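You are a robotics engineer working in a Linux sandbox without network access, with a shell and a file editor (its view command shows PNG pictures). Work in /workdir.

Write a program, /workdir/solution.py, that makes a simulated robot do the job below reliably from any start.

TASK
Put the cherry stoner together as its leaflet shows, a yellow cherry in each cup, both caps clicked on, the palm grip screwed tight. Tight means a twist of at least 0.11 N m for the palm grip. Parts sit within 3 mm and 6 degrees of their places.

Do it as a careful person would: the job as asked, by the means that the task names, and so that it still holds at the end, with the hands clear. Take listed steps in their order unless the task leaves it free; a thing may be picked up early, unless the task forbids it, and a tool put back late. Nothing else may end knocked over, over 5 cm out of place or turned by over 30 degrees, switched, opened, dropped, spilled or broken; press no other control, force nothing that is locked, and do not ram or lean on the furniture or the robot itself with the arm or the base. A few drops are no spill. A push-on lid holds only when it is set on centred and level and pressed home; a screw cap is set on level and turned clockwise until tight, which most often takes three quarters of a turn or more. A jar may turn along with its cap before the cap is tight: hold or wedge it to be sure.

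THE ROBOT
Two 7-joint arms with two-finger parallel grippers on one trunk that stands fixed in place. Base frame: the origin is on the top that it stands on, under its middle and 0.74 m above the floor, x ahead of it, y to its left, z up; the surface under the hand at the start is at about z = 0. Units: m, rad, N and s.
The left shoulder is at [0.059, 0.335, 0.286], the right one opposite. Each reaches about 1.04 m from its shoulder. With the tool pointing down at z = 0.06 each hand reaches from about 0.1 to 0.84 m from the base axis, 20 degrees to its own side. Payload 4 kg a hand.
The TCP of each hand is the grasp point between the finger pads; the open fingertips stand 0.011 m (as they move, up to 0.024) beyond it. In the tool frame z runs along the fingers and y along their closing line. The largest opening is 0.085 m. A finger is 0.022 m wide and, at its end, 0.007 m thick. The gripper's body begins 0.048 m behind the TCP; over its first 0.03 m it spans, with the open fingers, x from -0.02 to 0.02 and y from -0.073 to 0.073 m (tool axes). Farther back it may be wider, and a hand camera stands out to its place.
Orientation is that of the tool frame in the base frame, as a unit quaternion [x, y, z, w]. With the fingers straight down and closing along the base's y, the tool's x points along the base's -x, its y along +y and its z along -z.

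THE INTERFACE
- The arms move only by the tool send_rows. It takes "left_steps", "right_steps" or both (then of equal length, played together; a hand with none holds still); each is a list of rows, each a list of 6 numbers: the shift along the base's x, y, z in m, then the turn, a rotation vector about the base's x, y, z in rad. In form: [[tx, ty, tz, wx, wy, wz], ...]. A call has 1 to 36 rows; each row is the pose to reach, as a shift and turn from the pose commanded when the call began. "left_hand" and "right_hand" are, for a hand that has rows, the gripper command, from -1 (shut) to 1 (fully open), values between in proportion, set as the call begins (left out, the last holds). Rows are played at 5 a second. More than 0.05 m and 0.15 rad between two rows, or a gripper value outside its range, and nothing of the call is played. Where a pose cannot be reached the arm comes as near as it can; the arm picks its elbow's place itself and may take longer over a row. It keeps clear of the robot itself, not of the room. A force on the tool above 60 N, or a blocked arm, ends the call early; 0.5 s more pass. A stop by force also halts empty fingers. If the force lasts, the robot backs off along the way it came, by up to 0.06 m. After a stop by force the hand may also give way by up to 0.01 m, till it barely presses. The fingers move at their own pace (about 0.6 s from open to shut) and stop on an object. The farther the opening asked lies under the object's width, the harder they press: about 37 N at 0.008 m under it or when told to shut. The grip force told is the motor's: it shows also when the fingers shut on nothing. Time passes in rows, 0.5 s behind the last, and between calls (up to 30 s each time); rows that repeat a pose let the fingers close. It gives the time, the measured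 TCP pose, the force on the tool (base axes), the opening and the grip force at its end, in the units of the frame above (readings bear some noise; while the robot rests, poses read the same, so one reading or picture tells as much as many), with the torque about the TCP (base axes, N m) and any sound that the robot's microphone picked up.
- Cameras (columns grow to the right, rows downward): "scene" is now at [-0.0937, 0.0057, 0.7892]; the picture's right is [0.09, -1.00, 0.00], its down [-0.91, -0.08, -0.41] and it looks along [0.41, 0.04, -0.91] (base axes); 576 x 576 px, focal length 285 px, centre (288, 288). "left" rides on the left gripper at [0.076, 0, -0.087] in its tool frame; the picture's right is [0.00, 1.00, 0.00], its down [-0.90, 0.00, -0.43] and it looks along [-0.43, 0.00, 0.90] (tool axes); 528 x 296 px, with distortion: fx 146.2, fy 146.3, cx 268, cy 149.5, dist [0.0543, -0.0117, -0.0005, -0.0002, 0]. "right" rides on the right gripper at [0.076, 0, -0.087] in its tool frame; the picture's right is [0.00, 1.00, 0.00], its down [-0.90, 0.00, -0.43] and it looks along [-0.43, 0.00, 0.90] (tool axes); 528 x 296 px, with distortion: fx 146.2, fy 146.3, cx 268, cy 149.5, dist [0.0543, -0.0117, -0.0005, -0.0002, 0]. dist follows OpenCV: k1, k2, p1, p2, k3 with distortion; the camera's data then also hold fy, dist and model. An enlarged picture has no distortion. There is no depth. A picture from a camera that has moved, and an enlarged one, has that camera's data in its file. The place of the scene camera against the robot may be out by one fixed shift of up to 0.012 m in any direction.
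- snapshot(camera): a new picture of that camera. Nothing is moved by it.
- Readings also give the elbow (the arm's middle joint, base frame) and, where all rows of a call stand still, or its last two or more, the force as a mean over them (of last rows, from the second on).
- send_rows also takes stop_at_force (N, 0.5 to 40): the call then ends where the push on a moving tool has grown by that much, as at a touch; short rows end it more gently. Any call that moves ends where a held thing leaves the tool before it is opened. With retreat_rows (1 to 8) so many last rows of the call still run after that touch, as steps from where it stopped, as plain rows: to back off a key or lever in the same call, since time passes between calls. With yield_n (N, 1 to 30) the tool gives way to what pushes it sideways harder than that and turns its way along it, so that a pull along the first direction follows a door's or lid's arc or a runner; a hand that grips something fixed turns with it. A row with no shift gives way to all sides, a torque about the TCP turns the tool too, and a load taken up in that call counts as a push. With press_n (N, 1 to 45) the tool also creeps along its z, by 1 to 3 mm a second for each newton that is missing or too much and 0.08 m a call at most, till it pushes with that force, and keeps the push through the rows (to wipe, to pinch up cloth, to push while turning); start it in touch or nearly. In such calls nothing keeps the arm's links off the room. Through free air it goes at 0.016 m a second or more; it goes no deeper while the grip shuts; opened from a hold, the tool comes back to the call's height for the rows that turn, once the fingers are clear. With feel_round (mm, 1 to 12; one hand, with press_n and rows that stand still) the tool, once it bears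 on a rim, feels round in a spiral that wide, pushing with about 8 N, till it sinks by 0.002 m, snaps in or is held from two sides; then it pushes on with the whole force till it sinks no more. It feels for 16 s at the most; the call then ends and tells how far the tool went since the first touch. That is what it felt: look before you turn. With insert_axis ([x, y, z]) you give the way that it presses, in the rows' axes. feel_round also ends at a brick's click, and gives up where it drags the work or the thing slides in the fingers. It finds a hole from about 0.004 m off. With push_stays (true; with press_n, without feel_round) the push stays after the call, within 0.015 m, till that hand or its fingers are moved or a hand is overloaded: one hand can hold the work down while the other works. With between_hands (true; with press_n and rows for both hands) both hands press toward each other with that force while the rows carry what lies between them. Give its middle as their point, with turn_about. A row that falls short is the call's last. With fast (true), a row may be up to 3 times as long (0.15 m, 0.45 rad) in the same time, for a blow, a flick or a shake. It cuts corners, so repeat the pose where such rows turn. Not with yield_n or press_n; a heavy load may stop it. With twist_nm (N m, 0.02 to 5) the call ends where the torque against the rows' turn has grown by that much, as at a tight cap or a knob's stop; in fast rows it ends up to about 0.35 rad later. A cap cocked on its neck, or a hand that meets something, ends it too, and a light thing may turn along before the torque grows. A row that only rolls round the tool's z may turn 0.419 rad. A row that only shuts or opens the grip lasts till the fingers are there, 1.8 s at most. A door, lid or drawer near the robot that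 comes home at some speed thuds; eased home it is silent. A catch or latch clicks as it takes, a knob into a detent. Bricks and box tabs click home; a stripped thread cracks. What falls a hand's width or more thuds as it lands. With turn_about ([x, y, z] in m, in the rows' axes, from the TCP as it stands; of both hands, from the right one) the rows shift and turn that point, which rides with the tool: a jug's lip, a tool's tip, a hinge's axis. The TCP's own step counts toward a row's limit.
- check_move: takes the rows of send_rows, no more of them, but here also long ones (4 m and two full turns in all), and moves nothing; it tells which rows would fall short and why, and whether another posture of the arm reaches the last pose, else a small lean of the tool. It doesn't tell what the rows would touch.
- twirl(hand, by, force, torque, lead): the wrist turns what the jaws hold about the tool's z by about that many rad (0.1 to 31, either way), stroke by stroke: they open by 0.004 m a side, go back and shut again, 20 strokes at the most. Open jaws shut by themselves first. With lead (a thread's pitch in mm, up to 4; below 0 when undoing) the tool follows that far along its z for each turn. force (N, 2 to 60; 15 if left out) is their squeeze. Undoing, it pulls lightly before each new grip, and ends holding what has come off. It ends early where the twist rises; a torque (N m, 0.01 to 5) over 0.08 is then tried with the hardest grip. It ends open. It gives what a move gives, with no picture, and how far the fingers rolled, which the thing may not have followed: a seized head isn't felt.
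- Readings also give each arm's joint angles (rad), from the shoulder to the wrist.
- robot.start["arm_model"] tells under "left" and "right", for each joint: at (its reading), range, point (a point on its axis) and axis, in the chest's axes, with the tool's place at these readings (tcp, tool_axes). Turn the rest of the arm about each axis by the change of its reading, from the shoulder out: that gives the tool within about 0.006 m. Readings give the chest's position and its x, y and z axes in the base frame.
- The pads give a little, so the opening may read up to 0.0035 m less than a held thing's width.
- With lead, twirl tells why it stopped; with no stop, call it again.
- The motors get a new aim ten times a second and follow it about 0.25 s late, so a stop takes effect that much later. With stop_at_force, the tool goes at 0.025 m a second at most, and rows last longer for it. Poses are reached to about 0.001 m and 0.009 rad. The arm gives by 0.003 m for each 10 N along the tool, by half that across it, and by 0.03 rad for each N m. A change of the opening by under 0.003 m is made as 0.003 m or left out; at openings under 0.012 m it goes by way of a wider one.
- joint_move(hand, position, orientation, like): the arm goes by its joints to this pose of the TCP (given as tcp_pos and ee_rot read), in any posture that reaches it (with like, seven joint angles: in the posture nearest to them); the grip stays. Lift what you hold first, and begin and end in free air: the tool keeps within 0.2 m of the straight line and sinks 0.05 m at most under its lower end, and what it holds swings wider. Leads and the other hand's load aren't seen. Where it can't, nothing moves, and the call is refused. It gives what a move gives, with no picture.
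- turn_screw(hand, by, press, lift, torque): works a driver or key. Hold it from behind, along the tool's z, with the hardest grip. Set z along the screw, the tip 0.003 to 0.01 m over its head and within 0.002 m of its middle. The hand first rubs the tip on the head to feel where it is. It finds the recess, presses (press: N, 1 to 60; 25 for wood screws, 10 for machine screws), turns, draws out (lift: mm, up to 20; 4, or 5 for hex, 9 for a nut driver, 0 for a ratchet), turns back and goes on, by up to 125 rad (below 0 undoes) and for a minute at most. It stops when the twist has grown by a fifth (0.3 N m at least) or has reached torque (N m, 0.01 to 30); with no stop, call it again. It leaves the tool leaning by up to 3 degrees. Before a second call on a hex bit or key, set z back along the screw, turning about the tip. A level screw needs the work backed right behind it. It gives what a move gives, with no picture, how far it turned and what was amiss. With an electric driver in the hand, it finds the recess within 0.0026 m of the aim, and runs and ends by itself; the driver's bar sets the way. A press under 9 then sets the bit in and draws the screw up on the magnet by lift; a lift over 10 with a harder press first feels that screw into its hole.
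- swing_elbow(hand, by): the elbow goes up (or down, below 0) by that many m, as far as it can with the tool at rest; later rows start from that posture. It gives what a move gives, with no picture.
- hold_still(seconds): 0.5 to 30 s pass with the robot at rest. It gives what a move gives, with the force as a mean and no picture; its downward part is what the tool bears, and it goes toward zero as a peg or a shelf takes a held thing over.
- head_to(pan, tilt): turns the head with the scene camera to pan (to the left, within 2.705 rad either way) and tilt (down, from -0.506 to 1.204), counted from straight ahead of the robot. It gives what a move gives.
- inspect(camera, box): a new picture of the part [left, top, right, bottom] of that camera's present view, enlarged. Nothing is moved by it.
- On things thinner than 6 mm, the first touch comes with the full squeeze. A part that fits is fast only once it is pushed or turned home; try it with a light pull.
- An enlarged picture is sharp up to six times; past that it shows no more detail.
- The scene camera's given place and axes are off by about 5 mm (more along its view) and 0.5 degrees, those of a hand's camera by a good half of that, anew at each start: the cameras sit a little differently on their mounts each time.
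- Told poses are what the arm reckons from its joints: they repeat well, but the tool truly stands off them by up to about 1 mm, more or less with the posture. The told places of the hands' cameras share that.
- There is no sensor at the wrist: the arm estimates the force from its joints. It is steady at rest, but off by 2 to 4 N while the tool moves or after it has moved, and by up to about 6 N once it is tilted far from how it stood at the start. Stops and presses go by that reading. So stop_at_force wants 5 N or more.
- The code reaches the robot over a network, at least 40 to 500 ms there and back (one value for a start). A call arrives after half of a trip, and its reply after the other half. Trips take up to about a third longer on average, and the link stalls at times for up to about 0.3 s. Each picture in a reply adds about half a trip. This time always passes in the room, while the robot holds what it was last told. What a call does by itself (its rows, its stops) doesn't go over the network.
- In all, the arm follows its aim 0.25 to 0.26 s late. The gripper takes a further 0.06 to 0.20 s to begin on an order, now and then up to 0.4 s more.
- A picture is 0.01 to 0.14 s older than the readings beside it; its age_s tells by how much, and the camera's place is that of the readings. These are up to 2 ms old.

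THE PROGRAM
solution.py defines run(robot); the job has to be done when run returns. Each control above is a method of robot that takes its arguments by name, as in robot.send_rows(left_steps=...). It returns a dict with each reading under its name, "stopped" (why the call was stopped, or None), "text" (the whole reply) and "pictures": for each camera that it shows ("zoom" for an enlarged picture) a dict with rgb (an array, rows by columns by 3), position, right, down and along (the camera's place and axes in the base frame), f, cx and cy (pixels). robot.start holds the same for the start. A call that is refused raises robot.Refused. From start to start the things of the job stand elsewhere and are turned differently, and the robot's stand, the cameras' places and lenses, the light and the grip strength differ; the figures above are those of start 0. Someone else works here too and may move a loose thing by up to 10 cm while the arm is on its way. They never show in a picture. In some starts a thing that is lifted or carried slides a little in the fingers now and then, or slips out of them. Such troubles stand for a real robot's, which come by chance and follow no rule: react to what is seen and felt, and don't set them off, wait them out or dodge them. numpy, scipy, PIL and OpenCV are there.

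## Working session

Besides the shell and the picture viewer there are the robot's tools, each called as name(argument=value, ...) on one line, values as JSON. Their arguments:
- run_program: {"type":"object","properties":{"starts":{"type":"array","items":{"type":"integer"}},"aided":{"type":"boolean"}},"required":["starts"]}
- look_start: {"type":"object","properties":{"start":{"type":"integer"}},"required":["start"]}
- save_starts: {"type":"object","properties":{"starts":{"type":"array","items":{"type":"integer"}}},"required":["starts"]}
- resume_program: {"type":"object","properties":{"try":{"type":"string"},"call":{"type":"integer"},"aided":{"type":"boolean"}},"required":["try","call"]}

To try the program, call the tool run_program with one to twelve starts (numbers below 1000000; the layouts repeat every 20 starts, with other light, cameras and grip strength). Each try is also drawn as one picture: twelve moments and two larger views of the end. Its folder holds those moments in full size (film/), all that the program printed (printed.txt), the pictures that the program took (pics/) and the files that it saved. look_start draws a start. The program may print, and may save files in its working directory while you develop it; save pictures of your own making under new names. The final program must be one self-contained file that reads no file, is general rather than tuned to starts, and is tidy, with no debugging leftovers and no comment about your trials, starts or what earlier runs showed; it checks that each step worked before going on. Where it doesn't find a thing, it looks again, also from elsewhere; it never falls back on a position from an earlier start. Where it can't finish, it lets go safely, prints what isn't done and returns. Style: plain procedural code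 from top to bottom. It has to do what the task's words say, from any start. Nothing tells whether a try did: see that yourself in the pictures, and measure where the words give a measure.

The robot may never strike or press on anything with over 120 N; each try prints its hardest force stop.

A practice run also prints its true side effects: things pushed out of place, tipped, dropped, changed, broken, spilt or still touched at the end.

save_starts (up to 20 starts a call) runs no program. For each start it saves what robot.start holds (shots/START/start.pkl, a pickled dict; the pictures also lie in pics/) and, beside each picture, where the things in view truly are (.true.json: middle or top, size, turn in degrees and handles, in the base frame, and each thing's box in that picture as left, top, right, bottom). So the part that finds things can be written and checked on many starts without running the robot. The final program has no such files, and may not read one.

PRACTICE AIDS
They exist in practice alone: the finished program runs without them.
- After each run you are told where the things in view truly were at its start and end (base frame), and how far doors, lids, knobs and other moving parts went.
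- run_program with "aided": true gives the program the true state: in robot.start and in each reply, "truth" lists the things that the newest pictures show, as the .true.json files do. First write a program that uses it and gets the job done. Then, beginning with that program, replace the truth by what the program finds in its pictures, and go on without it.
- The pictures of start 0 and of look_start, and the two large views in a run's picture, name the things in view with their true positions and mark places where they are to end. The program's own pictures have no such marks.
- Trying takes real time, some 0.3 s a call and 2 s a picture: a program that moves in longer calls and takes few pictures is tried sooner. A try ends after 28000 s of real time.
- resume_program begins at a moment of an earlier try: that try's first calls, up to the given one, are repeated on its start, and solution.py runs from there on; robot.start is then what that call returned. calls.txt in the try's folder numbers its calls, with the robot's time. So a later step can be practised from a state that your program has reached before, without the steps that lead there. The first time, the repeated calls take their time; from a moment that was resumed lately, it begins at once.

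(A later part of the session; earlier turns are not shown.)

View /tmp/a.png

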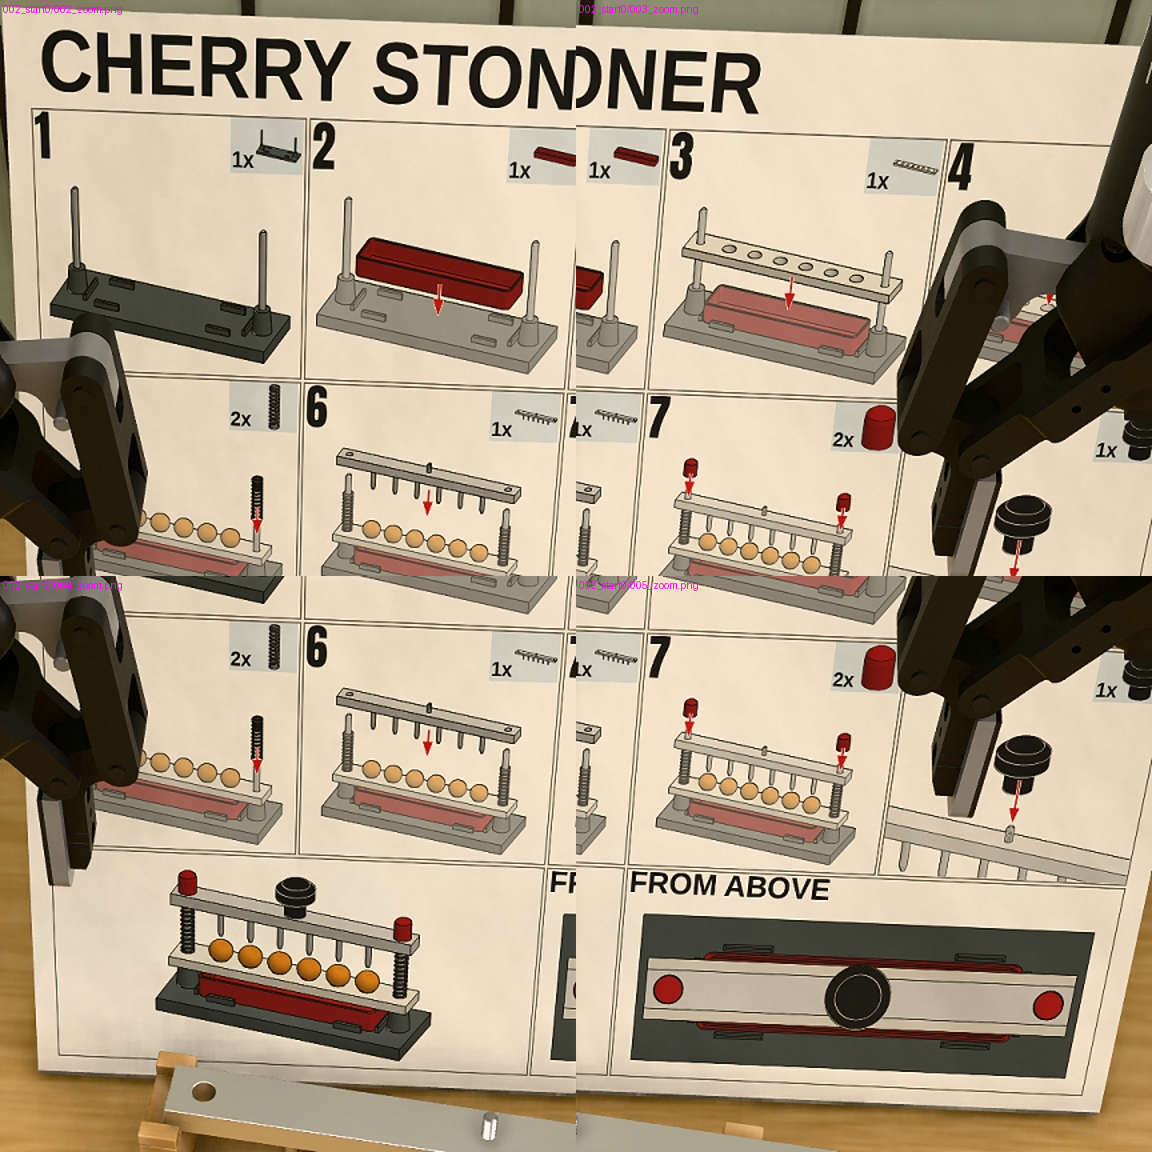

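View /tmp/b.png

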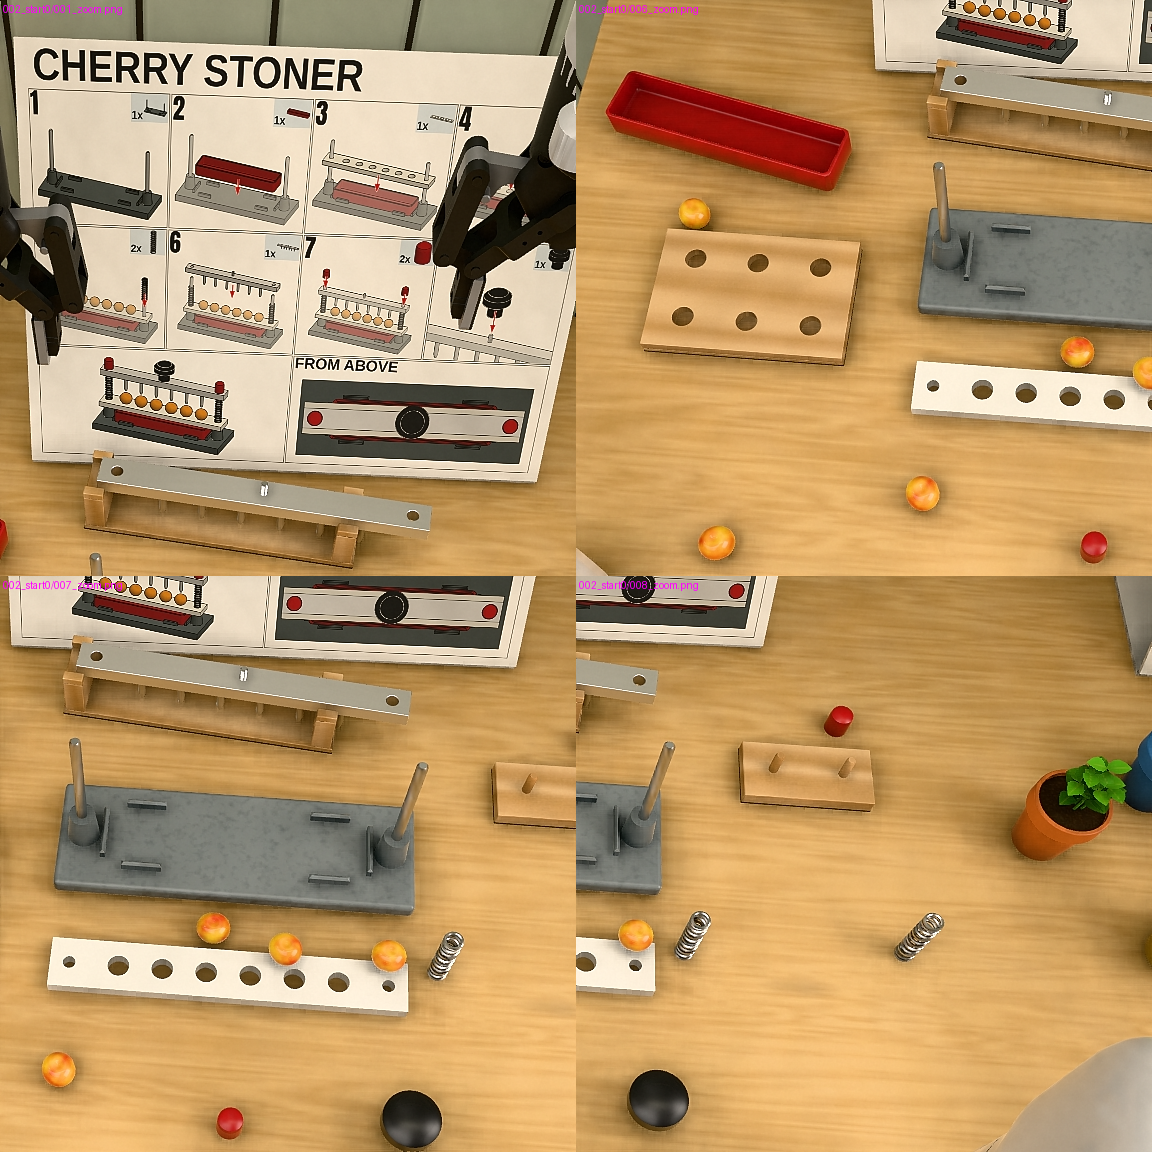

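```bash
cd /workdir; cat > lay.py <<'EOF'
import json,pickle,glob
import numpy as np
for s in range(20):
    T={}
    seen=[]
    for c in ('scene','left','right'):
        for t in json.load(open(f'shots/{s}/pics/000_{c}.true.json'))['things']:
            k=(t['name'],tuple(t['centre']))
            if k not in T: T[k]=t; t['cams']=c[0]
            else: T[k]['cams']+=c[0]
    st=pickle.load(open(f'shots/{s}/start.pkl','rb'))
    print('---',s, st['left_tcp_pos'], st['right_tcp_pos'], st['head pan, tilt'], st['chest position'])
    from collections import defaultdict
    D=defaultdict(list)
    for (n,_),t in T.items(): D[n].append(t)
    for n,L in D.items():
        print('  ',n, L[0]['size'], ' | '.join('%d,%d,%d y%d%s'%(*[round(v*1000) for v in t['centre']],t['yaw'],(' T%d'%t['tilt'] if t['tilt'] else '')+('' if 's' in t['cams'] else ' NOSCENE')) for t in L))
EOF
python3 lay.py
```

```text
--- 0 [0.4257, 0.1735, 0.2559] [0.4303, -0.1621, 0.3003] [0.086, 1.143] [0.0, 0.0, 0.2859]
   stone tray [0.194, 0.048, 0.024] 463,284,12 y-103
   cup plate [0.26, 0.038, 0.01] 253,-20,5 y-90
   yellow cherry [0.024, 0.024, 0.024] 288,-7,12 y-93 | 383,297,12 y-138 | 270,-60,22 y40 | 123,230,12 y119 | 271,-134,22 y75 | 170,94,12 y-156
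   return spring [0.014, 0.014, 0.056] 283,-334,28 y-68 | 271,-173,28 y-133
   punch bar [0.26, 0.024, 0.054] 486,-16,37 y84
   post cap [0.018, 0.018, 0.02] 142,-27,10 y-132 | 480,-299,10 y25
   palm grip [0.04, 0.04, 0.034] 149,-148,17 y62
   cherry holder [0.15, 0.1, 0.013] 318,240,7 y-90
   punch bar holder [0.22, 0.044, 0.046] 490,15,23 y-96
--- 1 [0.5008, 0.2102, 0.2461] [0.4396, -0.1379, 0.2471] [0.002, 1.141] [0.0, -0.0001, 0.2858]
   stone tray [0.194, 0.048, 0.024] 398,295,12 y-90
   cup plate [0.26, 0.038, 0.01] 190,68,5 y78
   yellow cherry [0.024, 0.024, 0.024] 492,270,12 y-115 | 39,165,12 y116 | 134,280,12 y179 | 183,329,12 y-35 T142 | 343,263,12 y173 | 201,77,22 y-120
   return spring [0.014, 0.014, 0.056] 163,-99,7 y-12 T90 | 333,-316,28 y171
   punch bar [0.26, 0.024, 0.054] 415,11,37 y-82
   post cap [0.018, 0.018, 0.02] 154,-183,10 y62 | 159,-309,10 y141
   palm grip [0.04, 0.04, 0.034] 212,-134,17 y-164
   cherry stoner leaflet [0.42, 0.193, 0.265] 578,-5,133 y-89
   spring holder [0.1, 0.05, 0.032] 378,-220,16 y-90
--- 2 [0.4545, 0.2978, 0.2756] [0.366, -0.0879, 0.3388] [-0.042, 1.054] [0.0001, -0.0, 0.286]
   stone tray [0.194, 0.048, 0.024] 462,222,12 y-93
   cup plate [0.26, 0.038, 0.01] 277,-3,5 y-90
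   yellow cherry [0.024, 0.024, 0.024] 122,93,12 y-136 | 394,353,12 y-117 | 137,268,12 y23 | 404,306,12 y-92 | 398,263,12 y-104 | 159,-95,12 y-54
   return spring [0.014, 0.014, 0.056] 243,-210,28 y-106 | 333,-359,28 y-39
   punch bar [0.26, 0.024, 0.054] 453,-66,37 y-90
   post cap [0.018, 0.018, 0.02] 130,-170,10 y103 | 505,33,10 y-129
   palm grip [0.04, 0.04, 0.034] 322,-207,17 y84
   cherry holder [0.15, 0.1, 0.013] 318,240,7 y-90
   stoner base [0.27, 0.09, 0.136] 358,-20,68 y-90
--- 3 [0.4377, 0.1428, 0.3167] [0.4505, -0.3043, 0.3143] [0.052, 1.147] [-0.0001, -0.0001, 0.2859]
   stone tray [0.194, 0.048, 0.024] 478,284,12 y111
   cup plate [0.26, 0.038, 0.01] 253,-20,5 y-90
   yellow cherry [0.024, 0.024, 0.024] 222,325,12 y141 | 301,-6,12 y91 T83 | 170,24,12 y-164 | 170,114,12 y-120 | 67,64,12 y3 | 264,81,22 y68
   return spring [0.014, 0.014, 0.056] 213,-4,28 y80 | 372,-275,28 y10
   punch bar [0.26, 0.024, 0.054] 507,-50,37 y-92
   post cap [0.018, 0.018, 0.02] 505,-271,10 y-160 | 216,-227,10 y54
   palm grip [0.04, 0.04, 0.034] 110,-207,17 y-68
   spring holder [0.1, 0.05, 0.032] 428,-270,16 y-90
   orange basil pot [0.056, 0.056, 0.092] 388,-445,46 y-90
--- 4 [0.4453, 0.3106, 0.3251] [0.3758, -0.0122, 0.3065] [0.098, 1.201] [-0.0, 0.0, 0.2859]
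   stone tray [0.194, 0.048, 0.024] 448,245,12 y-90
   cup plate [0.26, 0.038, 0.01] 242,-26,5 y-90
   yellow cherry [0.024, 0.024, 0.024] 594,227,12 y-143 | 346,383,12 y-139 | 158,126,12 y-48 | 506,139,12 y41 | 155,357,12 y-159 | 389,313,12 y-50
   return spring [0.014, 0.014, 0.056] 495,-166,28 y120 | 284,-308,28 y-42
   punch bar [0.26, 0.024, 0.054] 132,83,12 y104 T90
   post cap [0.018, 0.018, 0.02] 186,-182,10 y-114 | 177,-118,10 y-174
   palm grip [0.04, 0.04, 0.034] 583,-362,17 y114
   stoner base [0.27, 0.09, 0.136] 358,-20,68 y-90
   punch bar holder [0.22, 0.044, 0.046] 473,-20,23 y-90
--- 5 [0.4463, 0.1115, 0.3257] [0.4641, -0.2827, 0.3381] [0.017, 1.033] [0.0, 0.0001, 0.2857]
   stone tray [0.194, 0.048, 0.024] 496,321,12 y3
   cup plate [0.26, 0.038, 0.01] 261,-17,5 y-92
   yellow cherry [0.024, 0.024, 0.024] 398,251,12 y95 | 200,-4,12 y-74 | 188,59,12 y18 | 259,-65,19 y-73 T27 | 191,-98,12 y60 | 214,159,12 y-13
   return spring [0.014, 0.014, 0.056] 161,-189,28 y155 | 165,-276,28 y138
   punch bar [0.26, 0.024, 0.054] 448,58,37 y-93
   post cap [0.018, 0.018, 0.02] 512,-379,10 y101 | 287,-342,10 y50
   palm grip [0.04, 0.04, 0.034] 313,-254,17 y-118
   cherry stoner leaflet [0.42, 0.193, 0.265] 600,-8,133 y-90
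   punch bar holder [0.22, 0.044, 0.046] 448,58,23 y-93
--- 6 [0.4075, 0.5156, 0.2918] [0.3723, 0.055, 0.2976] [0.442, 1.11] [0.0, 0.0001, 0.2858]
   stone tray [0.194, 0.048, 0.024] 435,452,12 y-104
   cup plate [0.26, 0.038, 0.01] 171,287,5 y-85
   yellow cherry [0.024, 0.024, 0.024] 253,138,12 y-111 | 506,312,12 y-7 | 187,523,12 y148
   return spring [0.014, 0.014, 0.056] 497,-75,28 y-104 | 400,23,28 y92
   punch bar [0.26, 0.024, 0.054] 478,133,37 y-83
   post cap [0.018, 0.018, 0.02] 320,-50,10 y58 | 90,118,10 y85
   palm grip [0.04, 0.04, 0.034] 147,71,17 y-68
   cherry holder [0.15, 0.1, 0.013] 318,440,7 y-90
   stoner base [0.27, 0.09, 0.136] 358,180,68 y-90
   punch bar holder [0.22, 0.044, 0.046] 478,133,23 y-83
   spring holder [0.1, 0.05, 0.032] 428,-70,16 y-90
   cherry stoner leaflet [0.42, 0.193, 0.265] 647,155,133 y-91
--- 7 [0.4334, 0.1537, 0.3307] [0.4412, -0.1287, 0.3343] [0.047, 1.178] [-0.0001, -0.0, 0.2855]
   stone tray [0.194, 0.048, 0.024] 479,259,12 y90
   cup plate [0.26, 0.038, 0.01] 253,-20,5 y-90
   yellow cherry [0.024, 0.024, 0.024] 413,204,12 y-179 | 286,55,12 y4 | 193,-54,12 y171 | 143,90,12 y125 | 290,350,12 y160 | 177,-9,12 y-131
   return spring [0.014, 0.014, 0.056] 174,-275,28 y-155 | 214,-336,28 y169
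   punch bar [0.26, 0.024, 0.054] 497,11,37 y-94
   post cap [0.018, 0.018, 0.02] 501,-208,10 y125 | 281,-264,10 y-104
   palm grip [0.04, 0.04, 0.034] 216,-197,17 y-33
   cherry stoner leaflet [0.42, 0.193, 0.265] 647,-20,133 y-90
   stoner base [0.27, 0.09, 0.136] 358,-20,68 y-90
--- 8 [0.389, 0.2455, 0.3523] [0.4449, -0.1177, 0.3122] [-0.096, 1.159] [-0.0, 0.0001, 0.2857]
   stone tray [0.194, 0.048, 0.024] 434,245,12 y-85
   cup plate [0.26, 0.038, 0.01] 253,-20,5 y-90
   yellow cherry [0.024, 0.024, 0.024] 62,229,12 y-166 | 170,7,12 y-88 | 179,113,12 y-171 | 208,240,12 y110 | 263,369,12 y100 | 262,65,22 y118
   return spring [0.014, 0.014, 0.056] 290,-13,28 y-16 | 217,-90,28 y-85
   punch bar [0.26, 0.024, 0.054] 448,-19,37 y-88
   post cap [0.018, 0.018, 0.02] 314,-244,10 y35 | 248,-255,10 y14
   palm grip [0.04, 0.04, 0.034] 256,-368,17 y-164
   punch bar holder [0.22, 0.044, 0.046] 448,-19,23 y-88
   cherry stoner leaflet [0.42, 0.193, 0.265] 639,7,133 y-88
--- 9 [0.4233, 0.4273, 0.286] [0.4527, -0.0796, 0.3459] [0.075, 1.056] [-0.0001, -0.0, 0.2859]
   stone tray [0.194, 0.048, 0.024] 488,385,12 y-133
   cup plate [0.26, 0.038, 0.01] 170,-1,5 y91
   yellow cherry [0.024, 0.024, 0.024] 277,433,12 y172 | 50,233,12 y55 | 332,479,12 y-149 | 147,338,12 y-75 | 251,214,12 y-87 | 168,281,12 y12
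   return spring [0.014, 0.014, 0.056] 477,-149,28 y171 | 430,-52,28 y170
   punch bar [0.26, 0.024, 0.054] 456,137,37 y-87
   post cap [0.018, 0.018, 0.02] 275,-111,10 y85 | 256,-292,10 y13
   palm grip [0.04, 0.04, 0.034] 157,-224,17 y110
   cherry holder [0.15, 0.1, 0.013] 318,340,7 y-90
   cherry stoner leaflet [0.42, 0.193, 0.265] 623,17,133 y-96
--- 10 [0.4651, 0.5913, 0.2574] [0.3735, 0.0436, 0.286] [0.293, 1.196] [0.0, 0.0001, 0.2857]
   stone tray [0.194, 0.048, 0.024] 442,516,12 y-93
   cup plate [0.26, 0.038, 0.01] 262,124,5 y-88
   yellow cherry [0.024, 0.024, 0.024] 310,569,12 y-149 | 144,218,12 y138 | 504,392,12 y56 | 253,141,22 y52
   return spring [0.014, 0.014, 0.056] 281,-161,28 y-31 | 180,11,28 y55
   punch bar [0.26, 0.024, 0.054] 485,141,37 y-101
   post cap [0.018, 0.018, 0.02] 515,-54,10 y56 | 549,-111,10 y127
   palm grip [0.04, 0.04, 0.034] 258,-103,17 y39
   stoner base [0.27, 0.09, 0.136] 358,180,68 y-90
   spring holder [0.1, 0.05, 0.032] 428,-70,16 y-90
   punch bar holder [0.22, 0.044, 0.046] 485,141,23 y-101
   cherry holder [0.15, 0.1, 0.013] 318,440,7 y-90
--- 11 [0.4021, 0.2233, 0.3461] [0.4266, -0.1729, 0.3207] [0.099, 1.0] [0.0001, -0.0001, 0.2858]
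   stone tray [0.194, 0.048, 0.024] 613,300,12 y-156
   cup plate [0.26, 0.038, 0.01] 269,-69,5 y-86
   yellow cherry [0.024, 0.024, 0.024] 278,120,12 y158 | 122,111,12 y-10 | 239,237,12 y-62 | 148,284,12 y74 | 445,245,12 y-143 | 143,48,12 y86
   return spring [0.014, 0.014, 0.056] 202,-69,28 y48 | 256,-144,38 y-72
   punch bar [0.26, 0.024, 0.054] 485,-13,37 y-92
   post cap [0.018, 0.018, 0.02] 277,-242,10 y159 | 156,-279,10 y-118
   palm grip [0.04, 0.04, 0.034] 282,-296,17 y-157
   spring holder [0.1, 0.05, 0.032] 428,-270,16 y-90
   cherry stoner leaflet [0.42, 0.193, 0.265] 625,-52,133 y-90
--- 12 [0.4302, 0.1637, 0.3185] [0.4182, -0.1907, 0.3507] [0.101, 1.187] [-0.0, -0.0001, 0.2859]
   stone tray [0.194, 0.048, 0.024] 456,280,12 y-87
   cup plate [0.26, 0.038, 0.01] 271,-26,5 y-87
   yellow cherry [0.024, 0.024, 0.024] 196,262,12 y92 | 193,20,12 y-143 | 531,271,12 y82 | 264,-45,22 y-94 | 386,352,12 y-73 | 215,211,12 y-81
   return spring [0.014, 0.014, 0.056] 249,-184,28 y-12 | 326,-354,28 y98
   punch bar [0.26, 0.024, 0.054] 467,-8,37 y-85
   post cap [0.018, 0.018, 0.02] 257,-282,10 y22 | 404,-182,10 y24
   palm grip [0.04, 0.04, 0.034] 126,-77,17 y135
   cherry holder [0.15, 0.1, 0.013] 318,240,7 y-90
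   punch bar holder [0.22, 0.044, 0.046] 467,-8,23 y-85
--- 13 [0.4745, 0.2651, 0.2632] [0.3674, -0.0793, 0.337] [-0.03, 1.07] [-0.0001, 0.0, 0.2857]
   stone tray [0.194, 0.048, 0.024] 398,317,12 y-89
   cup plate [0.26, 0.038, 0.01] 197,43,5 y-89
   yellow cherry [0.024, 0.024, 0.024] 82,77,12 y-154 | 442,169,12 y-69 | 120,223,12 y38 | 332,316,12 y-73 | 474,285,12 y-171 | 135,104,12 y-98
   return spring [0.014, 0.014, 0.056] 276,-238,28 y-151 | 184,-117,28 y76
   punch bar [0.26, 0.024, 0.054] 401,3,37 y-90
   post cap [0.018, 0.018, 0.02] 348,196,10 y180 | 232,-313,10 y148
   palm grip [0.04, 0.04, 0.034] 98,-204,17 y155
   cherry holder [0.15, 0.1, 0.013] 268,290,7 y-90
   cherry stoner leaflet [0.42, 0.193, 0.265] 578,-6,133 y-89
--- 14 [0.4622, 0.2861, 0.2542] [0.375, -0.0313, 0.324] [0.208, 1.127] [0.0, -0.0001, 0.2858]
   stone tray [0.194, 0.048, 0.024] 508,287,12 y-35
   cup plate [0.26, 0.038, 0.01] 251,-58,5 y-87
   yellow cherry [0.024, 0.024, 0.024] 141,26,12 y-63 | 447,163,12 y-138 | 284,-21,12 y-94 | 224,202,12 y137 | 236,349,12 y49 | 350,389,12 y176
   return spring [0.014, 0.014, 0.056] 265,-157,38 y15 | 180,-186,28 y112
   punch bar [0.26, 0.024, 0.054] 473,-20,37 y-90
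   post cap [0.018, 0.018, 0.02] 523,-47,10 y-177 | 426,-74,10 y97
   palm grip [0.04, 0.04, 0.034] 233,-269,17 y179
   cherry holder [0.15, 0.1, 0.013] 318,240,7 y-90
   stoner base [0.27, 0.09, 0.136] 358,-20,68 y-90
--- 15 [0.54, 0.2668, 0.2636] [0.4464, -0.1112, 0.2839] [0.171, 0.993] [0.0001, -0.0, 0.2859]
   stone tray [0.194, 0.048, 0.024] 435,322,12 y90
   cup plate [0.26, 0.038, 0.01] 214,-65,5 y-88
   yellow cherry [0.024, 0.024, 0.024] 206,-75,22 y72 | 177,167,12 y39 | 355,362,12 y-45 | 124,117,12 y-80 | 103,59,12 y-57 | 194,104,12 y-131
   return spring [0.014, 0.014, 0.056] 143,-160,28 y134 | 423,-166,40 y-81
   punch bar [0.26, 0.024, 0.054] 442,47,37 y-95
   post cap [0.018, 0.018, 0.02] 272,-145,10 y44 | 453,-113,10 y-106
   palm grip [0.04, 0.04, 0.034] 131,-70,17 y-3
   cherry stoner leaflet [0.42, 0.193, 0.265] 601,19,133 y-90
   spring holder [0.1, 0.05, 0.032] 433,-211,16 y-64
--- 16 [0.4522, 0.302, 0.3255] [0.4404, -0.1311, 0.2661] [0.023, 1.077] [-0.0, -0.0, 0.2857]
   stone tray [0.194, 0.048, 0.024] 462,257,12 y-86
   cup plate [0.26, 0.038, 0.01] 224,-81,5 y-113
   yellow cherry [0.024, 0.024, 0.024] 141,201,12 y-83 | 311,354,12 y102 | 505,125,12 y-161 | 225,129,12 y-92 | 218,226,12 y160 | 552,242,12 y43
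   return spring [0.014, 0.014, 0.056] 489,-325,28 y169 | 386,-238,28 y-170
   punch bar [0.26, 0.024, 0.054] 165,-47,17 y90 T85
   post cap [0.018, 0.018, 0.02] 308,-250,10 y-99 | 432,-356,10 y-81
   palm grip [0.04, 0.04, 0.034] 177,-343,17 y-16
   punch bar holder [0.22, 0.044, 0.046] 473,-20,23 y-90
   stoner base [0.27, 0.09, 0.136] 358,-20,68 y-90
--- 17 [0.4895, 0.3116, 0.2517] [0.4379, -0.1411, 0.3232] [0.051, 1.093] [0.0001, 0.0001, 0.2858]
   stone tray [0.194, 0.048, 0.024] 493,277,12 y-86
   cup plate [0.26, 0.038, 0.01] 261,-96,5 y-90
   yellow cherry [0.024, 0.024, 0.024] 406,218,12 y-9 | 375,344,12 y-162 | 275,-101,22 y104 | 189,353,12 y-47 | 222,155,12 y174 | 195,-54,12 y137
   return spring [0.014, 0.014, 0.056] 518,-160,28 y35 | 201,-294,28 y-116
   punch bar [0.26, 0.024, 0.054] 458,15,37 y-81
   post cap [0.018, 0.018, 0.02] 268,-382,10 y45 | 475,-145,10 y-180
   palm grip [0.04, 0.04, 0.034] 196,-139,17 y-30
   cherry holder [0.15, 0.1, 0.013] 318,240,7 y-90
   cherry stoner leaflet [0.42, 0.193, 0.265] 646,-48,133 y-91
--- 18 [0.4712, 0.271, 0.2562] [0.4475, -0.1041, 0.2931] [-0.127, 1.154] [0.0001, -0.0001, 0.2857]
   stone tray [0.194, 0.048, 0.024] 348,245,12 y-90
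   cup plate [0.26, 0.038, 0.01] 171,-102,5 y-92
   yellow cherry [0.024, 0.024, 0.024] 457,232,12 y-103 | 273,138,12 y3 T79 | 172,-11,22 y38 | 136,109,12 y147 | 418,151,12 y179 | 529,266,12 y83
   return spring [0.014, 0.014, 0.056] 180,-91,38 y-177 | 329,-140,28 y-70
   punch bar [0.26, 0.024, 0.054] 95,-114,12 y87 T90
   post cap [0.018, 0.018, 0.02] 394,-170,10 y27 | 346,-181,10 y-30
   palm grip [0.04, 0.04, 0.034] 412,-396,17 y-129
   cherry stoner leaflet [0.42, 0.193, 0.265] 547,-20,133 y-90
   punch bar holder [0.22, 0.044, 0.046] 373,-20,23 y-90
--- 19 [0.4595, 0.2905, 0.3128] [0.3712, -0.0594, 0.3312] [0.229, 1.159] [0.0, -0.0, 0.286]
   stone tray [0.194, 0.048, 0.024] 454,341,12 y-89
   cup plate [0.26, 0.038, 0.01] 226,13,5 y-106
   yellow cherry [0.024, 0.024, 0.024] 216,353,12 y-28 | 218,235,12 y-3 | 318,452,12 y-56 | 264,222,12 y86 | 609,329,12 y138 | 515,258,12 y150
   return spring [0.014, 0.014, 0.056] 333,-250,28 y135 | 521,-132,28 y-133
   punch bar [0.26, 0.024, 0.054] 246,40,22 y-72 T90
   post cap [0.018, 0.018, 0.02] 567,-272,10 y-41 | 493,-244,10 y109
   palm grip [0.04, 0.04, 0.034] 127,-75,17 y-99
   cherry holder [0.15, 0.1, 0.013] 318,340,7 y-90
   spring holder [0.1, 0.05, 0.032] 428,-170,16 y-90
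```

```bash
cd /workdir; cat > crop.py <<'EOF'
import pickle
from PIL import Image, ImageDraw
import numpy as np
for g in range(4):
    M=Image.new('RGB',(1600,1500))
    for k in range(5):
        s=g*5+k
        st=pickle.load(open(f'shots/{s}/start.pkl','rb'))
        p=st['pictures']['scene']
        P=np.array([0.33,0.05,0])-p['position']
        u=p['cx']+p['f']*P@p['right']/(P@p['along']); v=p['cy']+p['f']*P@p['down']/(P@p['along'])
        im=Image.fromarray(p['rgb']).crop((int(u-200),int(v-130),int(u+200),int(v+120))).resize((800,500),Image.LANCZOS)
        ImageDraw.Draw(im).text((5,5),str(s),fill=(255,0,255),font_size=30)
        M.paste(im,((k%2)*800,(k//2)*500))
    M.save(f'/tmp/g{g}.png')
EOF
python3 crop.py
```

```text
(no output)
```

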